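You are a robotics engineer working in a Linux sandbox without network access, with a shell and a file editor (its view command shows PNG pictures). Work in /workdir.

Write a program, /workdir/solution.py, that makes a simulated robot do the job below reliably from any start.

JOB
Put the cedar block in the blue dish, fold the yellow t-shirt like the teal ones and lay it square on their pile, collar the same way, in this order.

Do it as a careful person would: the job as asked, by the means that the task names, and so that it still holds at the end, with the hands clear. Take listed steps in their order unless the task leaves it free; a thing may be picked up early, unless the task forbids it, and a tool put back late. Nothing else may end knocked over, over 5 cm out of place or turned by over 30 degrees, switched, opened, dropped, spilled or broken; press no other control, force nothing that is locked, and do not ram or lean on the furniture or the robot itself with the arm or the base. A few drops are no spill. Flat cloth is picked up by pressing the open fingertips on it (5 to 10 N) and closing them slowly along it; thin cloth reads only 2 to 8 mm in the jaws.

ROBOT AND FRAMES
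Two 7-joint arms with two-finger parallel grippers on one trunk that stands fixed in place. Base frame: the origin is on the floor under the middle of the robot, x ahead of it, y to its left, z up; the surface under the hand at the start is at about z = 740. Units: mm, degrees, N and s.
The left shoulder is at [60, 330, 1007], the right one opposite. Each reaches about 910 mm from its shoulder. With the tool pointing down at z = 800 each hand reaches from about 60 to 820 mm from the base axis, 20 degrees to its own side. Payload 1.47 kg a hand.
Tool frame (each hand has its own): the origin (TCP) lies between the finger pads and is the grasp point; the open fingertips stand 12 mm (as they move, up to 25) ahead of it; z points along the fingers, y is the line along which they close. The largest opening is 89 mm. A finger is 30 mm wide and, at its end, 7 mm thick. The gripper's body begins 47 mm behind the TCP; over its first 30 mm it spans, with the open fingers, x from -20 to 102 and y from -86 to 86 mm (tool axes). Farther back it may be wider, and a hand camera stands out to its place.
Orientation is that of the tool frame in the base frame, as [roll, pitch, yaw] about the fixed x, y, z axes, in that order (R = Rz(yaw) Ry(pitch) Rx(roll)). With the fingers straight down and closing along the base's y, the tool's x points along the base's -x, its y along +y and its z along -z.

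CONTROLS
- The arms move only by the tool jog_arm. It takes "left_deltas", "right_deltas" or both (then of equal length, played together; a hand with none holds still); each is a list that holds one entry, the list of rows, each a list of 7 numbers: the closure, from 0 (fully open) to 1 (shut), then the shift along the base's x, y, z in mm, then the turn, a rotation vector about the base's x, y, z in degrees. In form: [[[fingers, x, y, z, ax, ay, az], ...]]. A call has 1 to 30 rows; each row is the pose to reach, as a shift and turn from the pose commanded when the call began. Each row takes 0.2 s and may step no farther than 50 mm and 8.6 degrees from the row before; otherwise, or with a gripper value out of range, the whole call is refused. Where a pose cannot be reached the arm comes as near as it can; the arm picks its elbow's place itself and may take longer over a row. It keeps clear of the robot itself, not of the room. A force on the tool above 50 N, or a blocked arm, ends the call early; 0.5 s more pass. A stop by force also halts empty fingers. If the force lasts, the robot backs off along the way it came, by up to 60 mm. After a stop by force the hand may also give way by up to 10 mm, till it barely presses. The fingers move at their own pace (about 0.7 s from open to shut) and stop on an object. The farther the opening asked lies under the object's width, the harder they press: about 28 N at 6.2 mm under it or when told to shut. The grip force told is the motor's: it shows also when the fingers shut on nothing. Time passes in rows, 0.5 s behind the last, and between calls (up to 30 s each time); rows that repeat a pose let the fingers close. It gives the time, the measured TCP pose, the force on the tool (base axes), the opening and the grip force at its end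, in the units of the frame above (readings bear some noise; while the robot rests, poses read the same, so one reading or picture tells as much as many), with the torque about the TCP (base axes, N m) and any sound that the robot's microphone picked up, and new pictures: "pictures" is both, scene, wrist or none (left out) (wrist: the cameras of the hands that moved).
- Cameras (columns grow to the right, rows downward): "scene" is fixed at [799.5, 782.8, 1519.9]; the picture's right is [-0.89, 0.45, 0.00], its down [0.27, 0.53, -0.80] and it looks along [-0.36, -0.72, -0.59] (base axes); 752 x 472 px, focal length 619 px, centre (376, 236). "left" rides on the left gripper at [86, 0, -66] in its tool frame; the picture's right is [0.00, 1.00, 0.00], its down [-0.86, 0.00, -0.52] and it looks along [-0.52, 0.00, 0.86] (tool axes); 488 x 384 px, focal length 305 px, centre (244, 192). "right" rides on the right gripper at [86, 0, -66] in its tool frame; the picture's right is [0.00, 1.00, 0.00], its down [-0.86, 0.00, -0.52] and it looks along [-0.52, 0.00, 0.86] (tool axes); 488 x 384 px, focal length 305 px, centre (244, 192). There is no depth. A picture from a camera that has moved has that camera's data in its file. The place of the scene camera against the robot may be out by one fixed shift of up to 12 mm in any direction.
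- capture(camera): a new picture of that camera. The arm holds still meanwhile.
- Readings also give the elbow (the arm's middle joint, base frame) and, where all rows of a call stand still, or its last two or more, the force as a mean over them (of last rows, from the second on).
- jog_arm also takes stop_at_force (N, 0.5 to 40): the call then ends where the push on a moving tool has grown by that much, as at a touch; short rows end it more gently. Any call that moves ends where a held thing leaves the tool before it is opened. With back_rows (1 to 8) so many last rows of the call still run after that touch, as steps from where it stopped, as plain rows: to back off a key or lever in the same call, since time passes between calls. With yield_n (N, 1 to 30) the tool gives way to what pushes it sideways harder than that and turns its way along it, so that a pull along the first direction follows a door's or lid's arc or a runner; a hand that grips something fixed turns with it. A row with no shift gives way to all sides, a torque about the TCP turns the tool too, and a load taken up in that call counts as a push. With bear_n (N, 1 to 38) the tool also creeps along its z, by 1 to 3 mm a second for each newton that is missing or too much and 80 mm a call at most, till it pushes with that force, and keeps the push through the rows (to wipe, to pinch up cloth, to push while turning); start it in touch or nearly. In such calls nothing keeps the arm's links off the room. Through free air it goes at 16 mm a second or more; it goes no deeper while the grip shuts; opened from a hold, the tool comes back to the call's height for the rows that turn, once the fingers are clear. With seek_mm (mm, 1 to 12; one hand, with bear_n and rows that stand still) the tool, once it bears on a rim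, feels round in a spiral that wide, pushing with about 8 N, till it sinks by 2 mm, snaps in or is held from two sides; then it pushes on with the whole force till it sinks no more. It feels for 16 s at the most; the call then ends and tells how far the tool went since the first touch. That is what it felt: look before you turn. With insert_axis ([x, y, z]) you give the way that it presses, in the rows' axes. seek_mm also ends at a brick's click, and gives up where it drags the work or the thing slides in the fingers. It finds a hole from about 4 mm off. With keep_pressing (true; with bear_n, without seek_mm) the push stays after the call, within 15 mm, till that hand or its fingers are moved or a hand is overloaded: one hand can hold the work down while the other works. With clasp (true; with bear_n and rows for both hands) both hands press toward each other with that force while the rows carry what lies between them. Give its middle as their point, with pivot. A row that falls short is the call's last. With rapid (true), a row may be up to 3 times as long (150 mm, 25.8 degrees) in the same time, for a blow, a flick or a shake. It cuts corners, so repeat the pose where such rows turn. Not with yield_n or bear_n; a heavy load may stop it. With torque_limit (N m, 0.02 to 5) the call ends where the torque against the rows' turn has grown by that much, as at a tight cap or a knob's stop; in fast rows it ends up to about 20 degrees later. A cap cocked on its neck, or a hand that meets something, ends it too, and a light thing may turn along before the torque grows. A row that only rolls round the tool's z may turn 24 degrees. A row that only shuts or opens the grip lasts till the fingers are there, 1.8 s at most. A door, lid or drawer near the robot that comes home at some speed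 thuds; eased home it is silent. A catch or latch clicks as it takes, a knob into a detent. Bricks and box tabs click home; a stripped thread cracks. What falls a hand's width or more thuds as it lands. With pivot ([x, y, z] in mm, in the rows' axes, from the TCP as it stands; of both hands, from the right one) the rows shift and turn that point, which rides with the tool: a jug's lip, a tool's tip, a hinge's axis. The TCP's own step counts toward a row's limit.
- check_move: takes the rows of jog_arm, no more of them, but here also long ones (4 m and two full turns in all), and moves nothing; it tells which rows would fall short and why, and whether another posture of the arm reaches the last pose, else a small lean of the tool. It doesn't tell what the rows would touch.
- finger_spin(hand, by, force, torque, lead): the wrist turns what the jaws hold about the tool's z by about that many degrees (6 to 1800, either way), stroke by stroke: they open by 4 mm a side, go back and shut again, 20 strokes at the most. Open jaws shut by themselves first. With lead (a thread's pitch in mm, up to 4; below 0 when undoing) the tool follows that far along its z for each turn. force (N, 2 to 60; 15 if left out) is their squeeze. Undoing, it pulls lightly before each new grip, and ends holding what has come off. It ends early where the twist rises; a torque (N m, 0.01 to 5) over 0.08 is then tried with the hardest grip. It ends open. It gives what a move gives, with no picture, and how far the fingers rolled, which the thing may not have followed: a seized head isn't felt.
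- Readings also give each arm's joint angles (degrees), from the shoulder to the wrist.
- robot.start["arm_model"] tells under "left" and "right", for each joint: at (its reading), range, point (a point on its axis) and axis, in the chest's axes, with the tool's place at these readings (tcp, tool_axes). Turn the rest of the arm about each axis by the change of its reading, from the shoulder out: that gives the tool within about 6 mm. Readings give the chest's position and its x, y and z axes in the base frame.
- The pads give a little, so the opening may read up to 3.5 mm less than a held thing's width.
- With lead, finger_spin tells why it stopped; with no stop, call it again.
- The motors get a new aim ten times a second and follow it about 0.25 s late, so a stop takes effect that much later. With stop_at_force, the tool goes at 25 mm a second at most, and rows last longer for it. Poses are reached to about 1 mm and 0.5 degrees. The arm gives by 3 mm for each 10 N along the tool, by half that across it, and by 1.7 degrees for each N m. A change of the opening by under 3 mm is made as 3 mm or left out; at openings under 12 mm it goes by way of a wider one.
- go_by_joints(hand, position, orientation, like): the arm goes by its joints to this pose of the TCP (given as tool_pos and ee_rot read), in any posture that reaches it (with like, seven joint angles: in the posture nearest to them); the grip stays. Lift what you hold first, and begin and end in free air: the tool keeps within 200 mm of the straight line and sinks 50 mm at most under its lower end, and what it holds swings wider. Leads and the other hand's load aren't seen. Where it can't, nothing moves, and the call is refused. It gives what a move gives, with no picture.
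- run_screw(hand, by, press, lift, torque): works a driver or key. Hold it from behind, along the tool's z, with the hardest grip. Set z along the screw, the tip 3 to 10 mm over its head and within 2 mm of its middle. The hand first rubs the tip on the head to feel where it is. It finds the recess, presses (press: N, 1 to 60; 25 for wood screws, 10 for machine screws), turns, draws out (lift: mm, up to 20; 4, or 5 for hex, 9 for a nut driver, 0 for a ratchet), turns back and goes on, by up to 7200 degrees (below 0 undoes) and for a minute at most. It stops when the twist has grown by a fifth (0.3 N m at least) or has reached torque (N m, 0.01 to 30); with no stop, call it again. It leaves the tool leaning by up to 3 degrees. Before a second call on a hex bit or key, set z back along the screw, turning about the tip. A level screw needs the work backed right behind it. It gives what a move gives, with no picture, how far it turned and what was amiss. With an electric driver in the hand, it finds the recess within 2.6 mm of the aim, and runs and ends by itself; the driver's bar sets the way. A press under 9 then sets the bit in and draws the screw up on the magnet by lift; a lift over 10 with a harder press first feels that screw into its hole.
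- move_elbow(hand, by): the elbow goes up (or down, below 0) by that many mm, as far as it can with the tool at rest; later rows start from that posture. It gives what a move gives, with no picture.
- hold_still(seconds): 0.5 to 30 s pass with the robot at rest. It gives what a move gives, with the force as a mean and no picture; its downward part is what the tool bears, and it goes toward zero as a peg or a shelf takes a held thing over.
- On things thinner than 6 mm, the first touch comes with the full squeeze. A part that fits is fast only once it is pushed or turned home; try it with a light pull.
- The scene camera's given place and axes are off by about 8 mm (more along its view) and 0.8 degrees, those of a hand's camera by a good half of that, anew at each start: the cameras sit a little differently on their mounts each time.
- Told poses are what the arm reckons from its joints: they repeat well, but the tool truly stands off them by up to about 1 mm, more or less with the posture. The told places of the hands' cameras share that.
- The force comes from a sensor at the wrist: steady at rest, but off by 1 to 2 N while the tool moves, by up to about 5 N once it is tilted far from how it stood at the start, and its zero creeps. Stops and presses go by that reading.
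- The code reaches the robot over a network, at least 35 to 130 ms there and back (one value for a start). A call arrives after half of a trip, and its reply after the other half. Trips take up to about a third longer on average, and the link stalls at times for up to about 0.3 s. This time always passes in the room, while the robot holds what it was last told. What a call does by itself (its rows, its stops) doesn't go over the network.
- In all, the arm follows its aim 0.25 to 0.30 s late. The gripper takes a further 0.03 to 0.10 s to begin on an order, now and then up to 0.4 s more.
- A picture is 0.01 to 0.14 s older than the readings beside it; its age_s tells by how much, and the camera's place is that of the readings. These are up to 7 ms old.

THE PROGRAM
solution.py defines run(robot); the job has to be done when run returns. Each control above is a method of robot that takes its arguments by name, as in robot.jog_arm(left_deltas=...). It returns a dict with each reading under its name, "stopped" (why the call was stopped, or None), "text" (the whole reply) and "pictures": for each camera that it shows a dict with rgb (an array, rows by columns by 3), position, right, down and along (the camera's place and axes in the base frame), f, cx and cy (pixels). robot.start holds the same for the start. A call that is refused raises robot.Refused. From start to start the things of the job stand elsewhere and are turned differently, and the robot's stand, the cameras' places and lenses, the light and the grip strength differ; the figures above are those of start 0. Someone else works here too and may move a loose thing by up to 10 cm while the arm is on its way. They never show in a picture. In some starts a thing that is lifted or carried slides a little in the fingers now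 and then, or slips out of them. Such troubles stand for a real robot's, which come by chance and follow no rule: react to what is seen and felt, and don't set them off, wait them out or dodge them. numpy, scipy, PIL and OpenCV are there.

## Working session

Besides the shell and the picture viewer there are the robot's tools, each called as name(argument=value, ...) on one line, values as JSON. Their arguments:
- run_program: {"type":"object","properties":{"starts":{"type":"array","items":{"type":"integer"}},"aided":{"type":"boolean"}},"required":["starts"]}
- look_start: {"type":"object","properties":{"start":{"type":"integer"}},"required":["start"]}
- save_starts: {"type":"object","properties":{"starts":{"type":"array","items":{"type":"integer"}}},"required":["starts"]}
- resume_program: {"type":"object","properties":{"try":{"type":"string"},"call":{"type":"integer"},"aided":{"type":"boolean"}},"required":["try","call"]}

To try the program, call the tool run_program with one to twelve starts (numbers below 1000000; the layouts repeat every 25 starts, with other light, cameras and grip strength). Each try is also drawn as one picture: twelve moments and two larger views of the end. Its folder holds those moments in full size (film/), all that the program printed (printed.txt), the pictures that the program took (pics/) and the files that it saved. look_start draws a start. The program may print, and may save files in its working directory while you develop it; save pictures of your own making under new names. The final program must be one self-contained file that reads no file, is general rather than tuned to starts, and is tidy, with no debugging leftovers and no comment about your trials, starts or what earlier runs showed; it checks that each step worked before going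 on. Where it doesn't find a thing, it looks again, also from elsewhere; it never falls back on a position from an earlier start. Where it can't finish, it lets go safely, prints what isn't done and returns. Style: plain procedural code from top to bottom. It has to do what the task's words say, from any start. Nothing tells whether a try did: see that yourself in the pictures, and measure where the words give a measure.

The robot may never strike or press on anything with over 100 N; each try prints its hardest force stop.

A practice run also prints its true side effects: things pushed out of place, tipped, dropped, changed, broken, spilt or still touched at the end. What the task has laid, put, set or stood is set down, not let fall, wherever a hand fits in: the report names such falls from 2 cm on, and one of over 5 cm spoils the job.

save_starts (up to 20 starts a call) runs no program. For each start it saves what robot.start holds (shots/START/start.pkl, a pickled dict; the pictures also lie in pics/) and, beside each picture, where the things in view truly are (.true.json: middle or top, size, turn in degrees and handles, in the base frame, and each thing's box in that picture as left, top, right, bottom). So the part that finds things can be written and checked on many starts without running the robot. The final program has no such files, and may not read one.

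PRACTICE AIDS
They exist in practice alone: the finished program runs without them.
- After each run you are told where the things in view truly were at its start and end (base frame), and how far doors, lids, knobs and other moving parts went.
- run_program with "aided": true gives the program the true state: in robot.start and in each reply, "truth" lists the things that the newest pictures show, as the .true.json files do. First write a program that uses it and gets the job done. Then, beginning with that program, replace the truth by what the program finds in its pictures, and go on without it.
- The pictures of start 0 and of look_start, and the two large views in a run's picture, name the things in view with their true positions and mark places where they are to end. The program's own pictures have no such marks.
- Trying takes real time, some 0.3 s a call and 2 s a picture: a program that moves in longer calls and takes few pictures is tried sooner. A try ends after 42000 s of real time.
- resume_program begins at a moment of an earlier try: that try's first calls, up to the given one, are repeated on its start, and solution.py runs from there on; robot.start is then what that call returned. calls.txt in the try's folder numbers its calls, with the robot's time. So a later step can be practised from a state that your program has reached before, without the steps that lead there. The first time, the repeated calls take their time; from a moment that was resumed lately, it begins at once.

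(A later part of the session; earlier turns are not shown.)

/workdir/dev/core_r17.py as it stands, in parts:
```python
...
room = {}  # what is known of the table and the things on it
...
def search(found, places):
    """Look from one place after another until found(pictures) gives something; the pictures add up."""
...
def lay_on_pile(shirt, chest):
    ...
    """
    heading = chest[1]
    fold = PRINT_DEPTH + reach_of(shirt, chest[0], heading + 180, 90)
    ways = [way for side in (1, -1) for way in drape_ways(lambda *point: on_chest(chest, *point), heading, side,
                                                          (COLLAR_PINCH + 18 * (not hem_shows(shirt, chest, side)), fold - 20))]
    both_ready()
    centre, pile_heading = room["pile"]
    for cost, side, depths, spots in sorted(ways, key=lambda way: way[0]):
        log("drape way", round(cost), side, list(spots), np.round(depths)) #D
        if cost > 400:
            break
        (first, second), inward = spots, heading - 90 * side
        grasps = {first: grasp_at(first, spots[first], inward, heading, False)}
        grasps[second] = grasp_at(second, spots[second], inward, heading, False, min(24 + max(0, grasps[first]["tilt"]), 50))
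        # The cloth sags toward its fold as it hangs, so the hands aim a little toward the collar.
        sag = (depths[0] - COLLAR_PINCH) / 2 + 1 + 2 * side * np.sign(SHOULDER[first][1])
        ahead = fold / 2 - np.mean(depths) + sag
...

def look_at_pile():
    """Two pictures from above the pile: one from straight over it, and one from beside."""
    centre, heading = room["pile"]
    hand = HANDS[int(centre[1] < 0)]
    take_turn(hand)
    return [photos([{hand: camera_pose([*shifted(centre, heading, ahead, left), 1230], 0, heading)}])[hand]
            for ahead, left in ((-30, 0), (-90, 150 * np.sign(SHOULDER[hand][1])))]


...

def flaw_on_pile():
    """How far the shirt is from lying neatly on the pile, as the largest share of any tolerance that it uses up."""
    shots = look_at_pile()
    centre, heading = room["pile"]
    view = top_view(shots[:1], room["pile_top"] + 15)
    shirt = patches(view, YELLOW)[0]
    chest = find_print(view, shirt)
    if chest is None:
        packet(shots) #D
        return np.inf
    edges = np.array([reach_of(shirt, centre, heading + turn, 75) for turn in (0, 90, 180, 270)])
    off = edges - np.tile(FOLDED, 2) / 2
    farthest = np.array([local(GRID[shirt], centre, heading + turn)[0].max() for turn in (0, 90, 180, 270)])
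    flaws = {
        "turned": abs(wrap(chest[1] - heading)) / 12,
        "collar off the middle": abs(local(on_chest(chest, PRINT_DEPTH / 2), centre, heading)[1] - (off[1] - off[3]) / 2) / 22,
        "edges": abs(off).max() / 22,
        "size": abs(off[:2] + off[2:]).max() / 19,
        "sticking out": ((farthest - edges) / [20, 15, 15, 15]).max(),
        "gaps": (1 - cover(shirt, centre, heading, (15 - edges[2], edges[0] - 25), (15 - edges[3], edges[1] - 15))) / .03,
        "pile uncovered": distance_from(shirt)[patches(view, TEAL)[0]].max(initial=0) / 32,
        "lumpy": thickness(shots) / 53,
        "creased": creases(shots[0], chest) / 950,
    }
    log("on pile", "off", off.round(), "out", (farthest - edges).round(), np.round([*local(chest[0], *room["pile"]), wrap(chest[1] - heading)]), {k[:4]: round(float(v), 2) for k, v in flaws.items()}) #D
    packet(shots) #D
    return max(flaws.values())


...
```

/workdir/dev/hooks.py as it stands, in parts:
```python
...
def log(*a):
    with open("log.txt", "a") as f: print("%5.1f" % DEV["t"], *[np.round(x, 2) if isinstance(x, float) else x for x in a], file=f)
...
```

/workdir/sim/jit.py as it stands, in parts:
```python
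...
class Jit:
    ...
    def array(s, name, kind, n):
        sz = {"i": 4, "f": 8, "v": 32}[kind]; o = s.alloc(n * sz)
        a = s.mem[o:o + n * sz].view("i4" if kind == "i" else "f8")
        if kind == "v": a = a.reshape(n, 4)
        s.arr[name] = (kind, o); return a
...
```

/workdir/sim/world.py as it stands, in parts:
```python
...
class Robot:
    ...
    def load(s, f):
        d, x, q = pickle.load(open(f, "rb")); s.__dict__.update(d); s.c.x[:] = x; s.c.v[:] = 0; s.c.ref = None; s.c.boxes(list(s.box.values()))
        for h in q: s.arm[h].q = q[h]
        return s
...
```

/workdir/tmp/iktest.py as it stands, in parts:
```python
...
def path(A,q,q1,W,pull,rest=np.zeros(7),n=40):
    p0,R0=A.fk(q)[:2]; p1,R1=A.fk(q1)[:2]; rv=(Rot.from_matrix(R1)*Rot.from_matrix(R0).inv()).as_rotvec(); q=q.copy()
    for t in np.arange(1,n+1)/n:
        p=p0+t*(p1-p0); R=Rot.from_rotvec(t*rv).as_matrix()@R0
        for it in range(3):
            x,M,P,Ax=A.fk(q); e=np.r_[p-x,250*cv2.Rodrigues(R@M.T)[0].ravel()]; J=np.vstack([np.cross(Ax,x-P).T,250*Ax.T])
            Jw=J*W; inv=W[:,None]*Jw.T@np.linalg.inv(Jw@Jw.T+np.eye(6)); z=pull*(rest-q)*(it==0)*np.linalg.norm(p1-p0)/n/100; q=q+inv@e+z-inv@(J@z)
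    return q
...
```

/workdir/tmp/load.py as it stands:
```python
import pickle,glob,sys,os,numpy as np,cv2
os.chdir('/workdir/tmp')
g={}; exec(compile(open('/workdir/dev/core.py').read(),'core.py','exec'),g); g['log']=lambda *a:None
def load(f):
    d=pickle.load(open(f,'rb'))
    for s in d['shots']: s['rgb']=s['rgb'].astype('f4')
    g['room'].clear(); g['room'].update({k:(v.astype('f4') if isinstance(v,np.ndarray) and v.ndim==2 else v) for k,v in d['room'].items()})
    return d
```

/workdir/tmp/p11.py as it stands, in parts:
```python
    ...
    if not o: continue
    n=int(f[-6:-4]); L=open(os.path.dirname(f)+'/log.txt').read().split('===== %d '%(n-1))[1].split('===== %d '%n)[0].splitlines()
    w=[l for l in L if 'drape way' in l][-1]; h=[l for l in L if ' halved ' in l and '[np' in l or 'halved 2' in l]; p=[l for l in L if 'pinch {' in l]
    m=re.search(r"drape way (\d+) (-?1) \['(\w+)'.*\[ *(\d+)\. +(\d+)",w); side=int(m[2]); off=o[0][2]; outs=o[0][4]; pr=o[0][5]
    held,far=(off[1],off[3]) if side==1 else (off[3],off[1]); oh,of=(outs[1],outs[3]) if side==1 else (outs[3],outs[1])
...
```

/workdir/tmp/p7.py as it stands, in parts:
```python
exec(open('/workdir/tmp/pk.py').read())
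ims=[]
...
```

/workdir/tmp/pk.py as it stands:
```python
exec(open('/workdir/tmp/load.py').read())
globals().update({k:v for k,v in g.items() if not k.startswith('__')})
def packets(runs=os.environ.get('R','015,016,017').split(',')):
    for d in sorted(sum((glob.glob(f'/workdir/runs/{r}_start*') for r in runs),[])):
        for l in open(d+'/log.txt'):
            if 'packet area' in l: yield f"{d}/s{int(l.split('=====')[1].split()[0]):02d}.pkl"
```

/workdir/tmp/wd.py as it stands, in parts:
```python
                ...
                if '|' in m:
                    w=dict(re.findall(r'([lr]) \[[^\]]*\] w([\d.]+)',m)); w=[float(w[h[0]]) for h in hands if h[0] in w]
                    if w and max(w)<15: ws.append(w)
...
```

View /workdir/tmp/a.png

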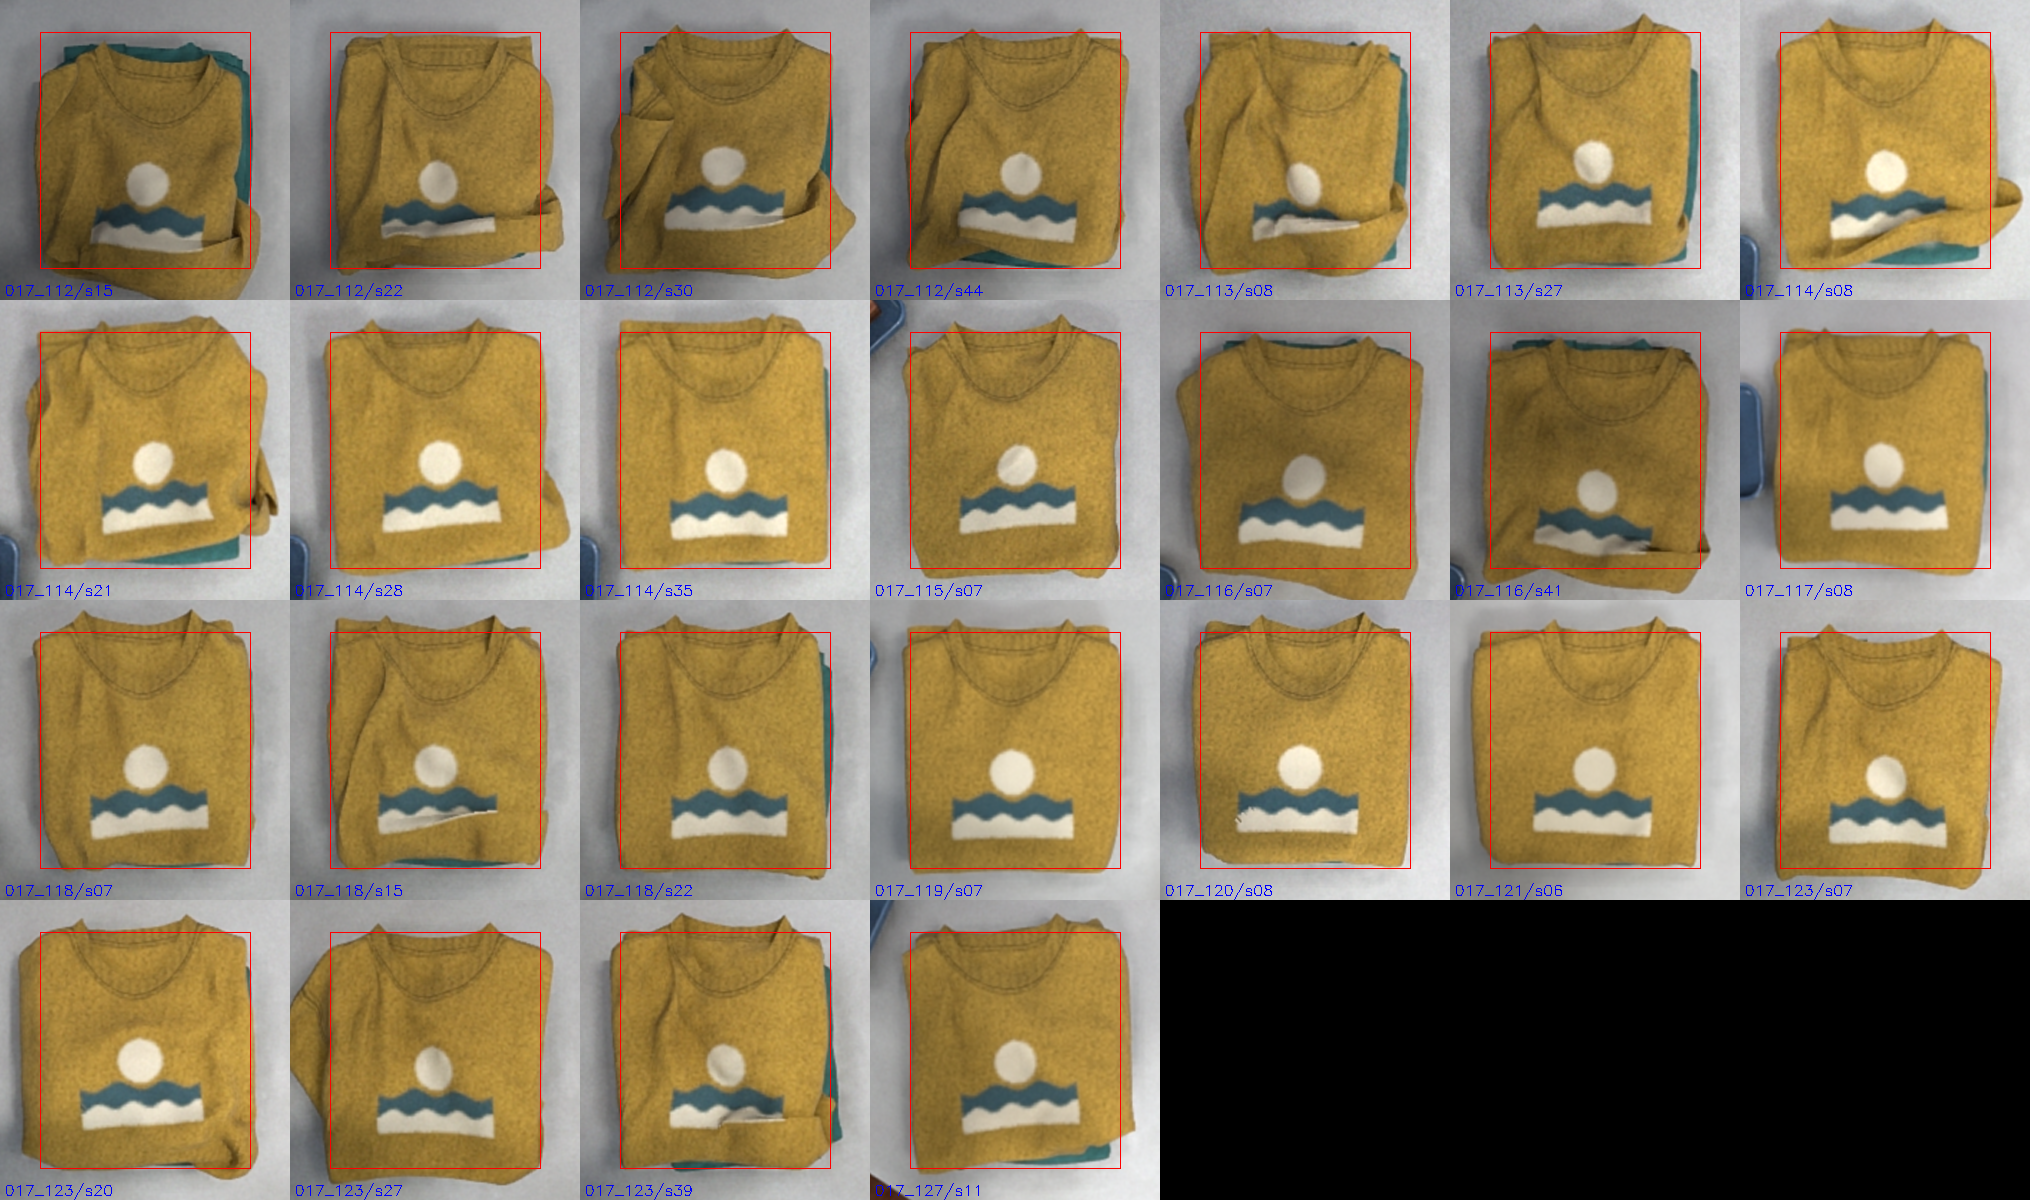

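```bash
cd /workdir; cat > tmp/p12.py <<'EOF'
exec(open('/workdir/tmp/pk.py').read())
import re
g['packet']=lambda s:None
rows=[]
for f in packets():
    d=load(f); g['look_at_pile']=lambda: d['shots']; out=[]; g['log']=lambda *a: out.append(a)
    v=g['flaw_on_pile'](); o=[a for a in out if a[0]=='on pile']
    n=int(f[-6:-4]); L=open(os.path.dirname(f)+'/log.txt').read().split('===== %d '%(n-1))[1].split('===== %d '%n)[0].splitlines()
    i=max(k for k,l in enumerate(L) if 'drape way' in l); w=L[i]; p=[l for l in L if 'pinch {' in l]
    ch=''.join('o' if 'every' in l else 'x' for l in L[i:] if ' check ' in l)
    m=re.search(r"drape way (\d+) (-?1) \['(\w+)'.*\[ *(\d+)\. +(\d+)",w); side=int(m[2])
    P=re.findall(r"'(\w)\w+': \(array\(\[[^\]]*\]\), (-?\d+), (?:array\(|np.float64\()?(-?\d+)",p[0])
    W=[l for l in L[i:] if '|' in l]; ws=re.findall(r' w([\d.]+)',[l for l in W if len(re.findall(r' w[0-9]\.',l))==2][-1]) if any(len(re.findall(r' w[0-9]\.',l))==2 for l in W) else ''
    fl=o[0][-1] if o else {}
    rows.append((side,m[3][0],int(room['pile'][1]),f[14:-4].replace('start',''),'c',m[1],'d',m[4],m[5],ch,P,ws,'pile',room['pile'][0].round().astype(int),'flaw %.2f'%v,'crea',fl.get('crea'),'lump',fl.get('lump'),'stic',fl.get('stic'),len(p)))
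for r in sorted(rows,key=lambda r:r[:4]): print(*[str(x).replace("'","") for x in r])
EOF
python3 tmp/p12.py
```

```text
-1 r -24 015_12/s07 c 26 d 74 218 o [(r, -116, 8), (l, -115, 32)] [4.8, 4.8] pile [ 575 -324] flaw 1.13 crea 0.01 lump 0.6 stic 0.57 1
-1 r -8 015_23/s10 c 18 d 56 215 o [(r, -111, 0), (l, -100, 24)] [3.6, 6.4] pile [666 -42] flaw 1.62 crea 1.62 lump 0.68 stic 0.19 1
-1 r -8 017_123/s20 c 43 d 74 229 oooo [(r, -118, 0), (l, -94, 26)] [4.0, 4.5] pile [666 -40] flaw 1.07 crea 0.46 lump 0.79 stic 0.63 1
-1 r -4 016_108/s07 c 42 d 74 219 oooo [(r, -87, 0), (l, -88, 24)] [4.1, 7.7] pile [559   2] flaw 0.82 crea 0.01 lump 0.64 stic 0.52 1
-1 r -4 017_121/s06 c 16 d 56 215 oooo [(r, -83, 0), (l, -92, 24)] [6.0, 5.2] pile [602 176] flaw 0.74 crea 0.01 lump 0.38 stic 0.47 1
-1 r -2 016_101/s23 c 9 d 56 226 oooo [(r, -76, 0), (l, -81, 24)] [3.9, 7.2] pile [562  13] flaw 0.75 crea 0.01 lump 0.57 stic 0.45 1
-1 r -1 016_101/s10 c 27 d 74 238 oooo [(r, -75, 0), (l, -77, 24)] [4.8, 3.9] pile [558  17] flaw 1.99 crea 1.99 lump 0.72 stic 1.6 1
-1 r 0 017_120/s08 c 8 d 56 219 oooo [(r, -83, 0), (l, -84, 24)] [4.0, 5.9] pile [626  79] flaw 0.49 crea 0.01 lump 0.49 stic 0.44 1
-1 r 21 015_16/s07 c 50 d 74 214 xxo [(r, -117, 0), (l, -113, 24)] [2.9, 6.4] pile [ 693 -141] flaw 0.86 crea 0.04 lump 0.68 stic 0.72 1
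-1 r 21 015_16/s14 c 32 d 56 211 o [(r, -120, 0), (l, -113, 24)] [2.9, 4.3] pile [ 694 -143] flaw inf crea None lump None stic None 1
-1 r 25 016_107/s07 c 55 d 74 221 xxoo [(r, -122, 4), (l, -125, 28)] [4.0, 6.4] pile [ 581 -142] flaw 0.50 crea 0.16 lump 0.45 stic 0.5 1
-1 r 32 016_104/s12 c 69 d 74 220 xxoo [(r, 1, 0), (l, -33, 40)] [3.7, 5.1] pile [ 575 -232] flaw 1.18 crea 0.97 lump 0.79 stic 1.18 1
-1 r 32 016_104/s28 c 56 d 74 221 xxoo [(r, -14, 0), (l, -29, 28)] [3.7, 6.5] pile [ 577 -236] flaw 0.79 crea 0.63 lump 0.79 stic 0.55 1
1 l -20 016_103/s06 c 12 d 56 209 oooo [(l, 70, 0), (r, 81, 24)] [4.9, 5.5] pile [593  69] flaw 0.38 crea 0.11 lump 0.34 stic 0.21 1
1 l -16 016_106/s16 c 17 d 56 230 oooo [(l, -8, 0), (r, -7, 24)] [4.0, 4.8] pile [582 225] flaw inf crea None lump None stic None 1
1 l -13 016_106/s23 c 9 d 56 220 oooo [(l, 20, 0), (r, 24, 24)] [6.4, 4.4] pile [581 223] flaw 0.89 crea 0.13 lump 0.68 stic 0.36 1
1 l 0 016_106/s07 c 5 d 56 226 oooo [(l, 28, 0), (r, 31, 24)] [6.4, 3.3] pile [588 211] flaw 0.82 crea 0.51 lump 0.72 stic 0.82 1
1 l 8 016_111/s13 c 11 d 56 218 oooo [(l, -1, 6), (r, 1, 30)] [5.6, 5.3] pile [599  88] flaw 0.97 crea 0.97 lump 0.72 stic 0.41 1
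1 l 31 016_102/s08 c 22 d 56 214 oxxx [(l, -184, 0), (r, 142, 24)] [4.6, 4.2] pile [565 202] flaw inf crea None lump None stic None 1
1 r -29 017_118/s15 c 6 d 56 222 xooo [(r, -8, 0), (l, -6, 24)] [2.8, 4.9] pile [518  59] flaw inf crea None lump None stic None 1
1 r -29 017_118/s22 c 7 d 56 222 oooo [(r, -94, 0), (l, -91, 24)] [4.9, 5.9] pile [518  59] flaw 0.83 crea 0.29 lump 0.83 stic 0.51 1
1 r -28 015_12/s15 c 40 d 74 228 o [(r, -2, 0), (l, -32, 28)] [4.4, 7.8] pile [ 587 -309] flaw 0.97 crea 0.34 lump 0.53 stic 0.97 1
1 r -28 017_112/s15 c 29 d 56 208 oxxx [(r, 3, 0), (l, -22, 30)] [3.2, 5.0] pile [ 589 -311] flaw 1.29 crea 1.25 lump 0.79 stic 1.23 1
1 r -28 017_118/s07 c 7 d 56 221 oooo [(r, -94, 0), (l, -92, 24)] [3.1, 4.9] pile [518  58] flaw 0.91 crea 0.23 lump 0.91 stic 0.39 1
1 r -27 017_112/s22 c 33 d 56 216 xoxx [(r, -1, 0), (l, -32, 28)] [3.6, 6.5] pile [ 593 -311] flaw 1.88 crea 1.88 lump 0.72 stic 0.63 1
1 r -27 017_112/s30 c 38 d 74 222 oooo [(r, -8, 0), (l, -31, 28)] [4.0, 6.1] pile [ 593 -311] flaw 2.08 crea 2.08 lump 0.91 stic 1.62 1
1 r -26 016_110/s08 c 9 d 56 221 xooo [(r, 2, 0), (l, 0, 24)] [6.1, 6.1] pile [562  89] flaw 1.27 crea 0.85 lump 0.83 stic 1.27 1
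1 r -26 016_110/s16 c 5 d 56 214 oooo [(r, -11, 0), (l, -10, 24)] [4.5, 8.0] pile [564  90] flaw 0.72 crea 0.18 lump 0.72 stic 0.56 1
1 r -25 017_112/s44 c 43 d 74 222 oooo [(r, -3, 0), (l, -31, 28)] [4.3, 4.7] pile [ 601 -320] flaw 1.28 crea 1.28 lump 0.75 stic 0.53 1
1 r -24 017_113/s27 c 4 d 56 225 oooo [(r, -93, 0), (l, -97, 24)] [4.5, 5.1] pile [506 156] flaw 0.91 crea 0.81 lump 0.91 stic 0.72 1
1 r -23 015_13/s07 c 3 d 56 220 o [(r, -22, 0), (l, -22, 24)] [4.4, 6.5] pile [502 149] flaw 0.55 crea 0.29 lump 0.53 stic 0.55 1
1 r -23 017_113/s08 c 5 d 56 222 oooo [(r, -12, 0), (l, -12, 24)] [3.5, 6.4] pile [500 150] flaw 1.61 crea 1.61 lump 0.87 stic 0.53 1
1 r -23 017_123/s39 c 28 d 74 223 xooo [(r, 2, 0), (l, -3, 24)] [4.8, 6.1] pile [680 -31] flaw 1.14 crea 1.14 lump 0.94 stic 0.48 1
1 r -22 016_105/s12 c 5 d 56 210 oooo [(r, -10, 0), (l, -9, 24)] [3.2, 6.4] pile [479 153] flaw 0.90 crea 0.9 lump 0.6 stic 0.55 1
1 r -16 017_114/s08 c 12 d 56 218 oooo [(r, -89, 0), (l, -74, 24)] [3.4, 4.9] pile [523  44] flaw inf crea None lump None stic None 1
1 r -16 017_114/s21 c 10 d 56 216 oooo [(r, -88, 0), (l, -79, 24)] [3.4, 4.9] pile [523  44] flaw 1.33 crea 0.52 lump 0.87 stic 0.67 1
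1 r -16 017_114/s28 c 14 d 56 223 oooo [(r, -89, 0), (l, -73, 28)] [4.6, 6.5] pile [523  44] flaw 1.47 crea 0.09 lump 0.64 stic 1.47 1
1 r -16 017_114/s35 c 6 d 56 215 oooo [(r, -8, 0), (l, -12, 24)] [5.7, 6.8] pile [524  44] flaw 0.64 crea 0.25 lump 0.64 stic 0.53 1
1 r -8 017_123/s07 c 9 d 56 223 xooo [(r, -2, 0), (l, -1, 24)] [6.1, 6.4] pile [666 -40] flaw 0.87 crea 0.42 lump 0.87 stic 0.78 1
1 r -8 017_123/s27 c 8 d 56 227 xooo [(r, -7, 0), (l, -3, 24)] [4.8, 4.8] pile [666 -40] flaw 1.96 crea 1.04 lump 0.79 stic 1.13 1
1 r -5 016_109/s07 c 7 d 56 220 oooo [(r, -78, 0), (l, -73, 24)] [3.6, 6.4] pile [548  80] flaw 0.83 crea 0.33 lump 0.83 stic 0.5 1
1 r -5 016_109/s15 c 6 d 56 227 oooo [(r, -73, 0), (l, -73, 24)] [3.6, 4.4] pile [547  84] flaw 0.68 crea 0.2 lump 0.68 stic 0.57 1
1 r -1 017_117/s08 c 33 d 74 226 xooo [(r, -1, 0), (l, 3, 24)] [5.5, 6.5] pile [714 -92] flaw 0.58 crea 0.07 lump 0.53 stic 0.58 1
1 r 12 016_100/s14 c 16 d 56 231 xxoo [(r, -83, 0), (l, -76, 28)] [3.6, 6.5] pile [611  14] flaw 1.17 crea 0.17 lump 0.6 stic 0.69 1
1 r 12 016_100/s24 c 23 d 56 216 xxoo [(r, -88, 0), (l, -66, 32)] [5.0, 6.1] pile [611  14] flaw 0.68 crea 0.38 lump 0.68 stic 0.51 1
1 r 13 017_119/s07 c 7 d 56 221 oooo [(r, -22, 0), (l, -23, 24)] [6.1, 6.4] pile [468  39] flaw 0.57 crea 0.05 lump 0.57 stic 0.3 1
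1 r 22 017_116/s07 c 22 d 56 217 xooo [(r, -1, 0), (l, -2, 24)] [5.0, 7.2] pile [ 695 -138] flaw 1.57 crea 0.0 lump 0.91 stic 1.57 1
1 r 24 017_116/s41 c 32 d 56 228 xxoo [(r, 8, 0), (l, -12, 24)] [4.0, 6.5] pile [ 697 -135] flaw 0.83 crea 0.81 lump 0.83 stic 0.52 1
1 r 27 017_115/s07 c 16 d 56 231 xxxo [(r, -80, 0), (l, -69, 24)] [4.0, 6.1] pile [610  28] flaw 0.65 crea 0.26 lump 0.57 stic 0.65 1
1 r 31 015_2/s12 c 18 d 56 216 xxo [(r, -84, 0), (l, -86, 24)] [3.6, 6.5] pile [567 203] flaw 0.60 crea 0.21 lump 0.6 stic 0.6 1
1 r 33 017_127/s11 c 18 d 56 217 xxoo [(r, -75, 0), (l, -76, 24)] [4.5, 3.8] pile [563 206] flaw 0.83 crea 0.09 lump 0.72 stic 0.83 1
```

```bash
cd /workdir; cat > tmp/p13.py <<'EOF'
exec(open('/workdir/tmp/load.py').read())
import json,re
rows=[]
for a in sys.argv[1:]:
    s,n=a.split('/'); n=int(n); d=glob.glob(f'/workdir/runs/01[567]_start{s}')[-1]
    D=load(f'{d}/s{n:02d}.pkl'); c=g['room']['pile'][0]
    p=np.array([*c,900.])-[799.5,782.8,1519.9]; z=p@[-0.36,-0.72,-0.59]; u=376+619*(p@[-0.89,0.45,0])/z; v=236+619*(p@[0.27,0.53,-0.80])/z
    ims=[cv2.resize(cv2.imread(f'{d}/v{n-1:02d}.png')[10:-10,35:-35],(300,300))]
    for f in sorted(glob.glob(f'{d}/g{n-1:02d}_*.png'))[-3:]:
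        ims.append(cv2.resize(cv2.getRectSubPix(cv2.imread(f),(240,240),(float(u),float(v))),(300,300),interpolation=cv2.INTER_CUBIC))
    ims=ims[:1]+ims[-2:]+[cv2.imread(f'{d}/v{n:02d}.png')[15:-15,40:-40]]
    im=np.hstack(ims); cv2.putText(im,a,(4,295),0,.6,(255,0,0),2); rows.append(im)
cv2.imwrite('/workdir/tmp/a.png',np.vstack(rows))
EOF
ls runs/017_start114/g07* runs/017_start118/g14*; python3 tmp/p13.py 114/8 118/15 113/8 112/22 119/7
```

```text
runs/017_start114/g07_0251.png
runs/017_start114/g07_0256.png
runs/017_start118/g14_0447.png
runs/017_start118/g14_0452.png
```

View /workdir/tmp/a.png

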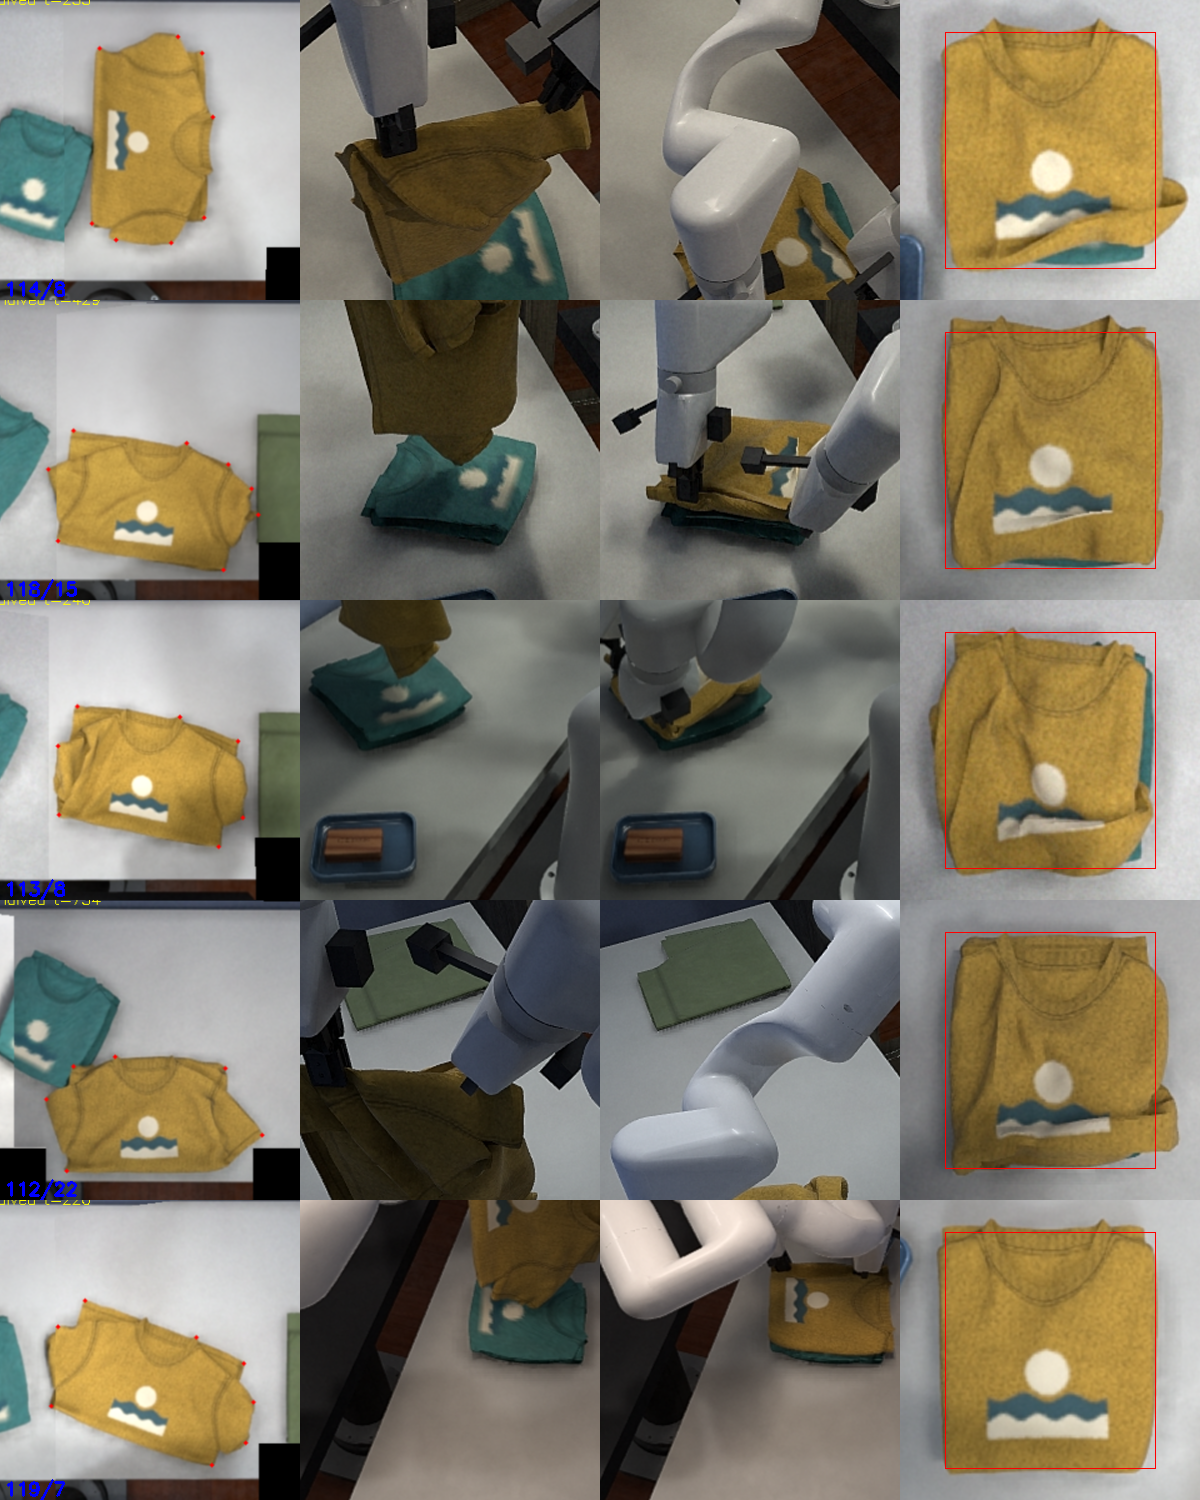

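```bash
cd /workdir; cat > tmp/p14.py <<'EOF'
import glob,sys,cv2,numpy as np
ims=[]
for a in sys.argv[2:]:
    s,n=a.split('/'); n=int(n); d=glob.glob(f'/workdir/runs/01[5678]_start{s}')[-1]
    f=sorted(glob.glob(f'{d}/g{n-1:02d}_*.png'))[int(sys.argv[1])]; im=cv2.imread(f); h=cv2.cvtColor(cv2.GaussianBlur(im,(0,0),1),cv2.COLOR_BGR2HSV)
    m=((h[...,0]>16)&(h[...,0]<32)&(h[...,1]>130)).astype('u1'); k,l,st,c=cv2.connectedComponentsWithStats(cv2.morphologyEx(m,cv2.MORPH_OPEN,np.ones((3,3))))
    c=c[1+st[1:,4].argmax()] if k>1 else (376,236)
    im=cv2.resize(cv2.getRectSubPix(im,(260,300),(float(c[0]),float(c[1]))),(338,390),interpolation=cv2.INTER_CUBIC); im=np.clip((im/255.)**.6*255,0,255).astype('u1')
    cv2.putText(im,a,(4,380),0,.6,(255,0,0),2); ims.append(im)
while len(ims)%6: ims.append(ims[0]*0)
cv2.imwrite('/workdir/tmp/a.png',np.vstack([np.hstack(ims[i:i+6]) for i in range(0,len(ims),6)]))
EOF
python3 tmp/p14.py -2 114/8 114/21 114/28 114/35 118/15 118/22 113/8 113/27 112/15 112/22 112/30 112/44 123/39 123/7 116/41 110/8 106/16 106/7 119/7 120/8 121/6 117/8 103/6 115/7
```

```text
(no output)
```

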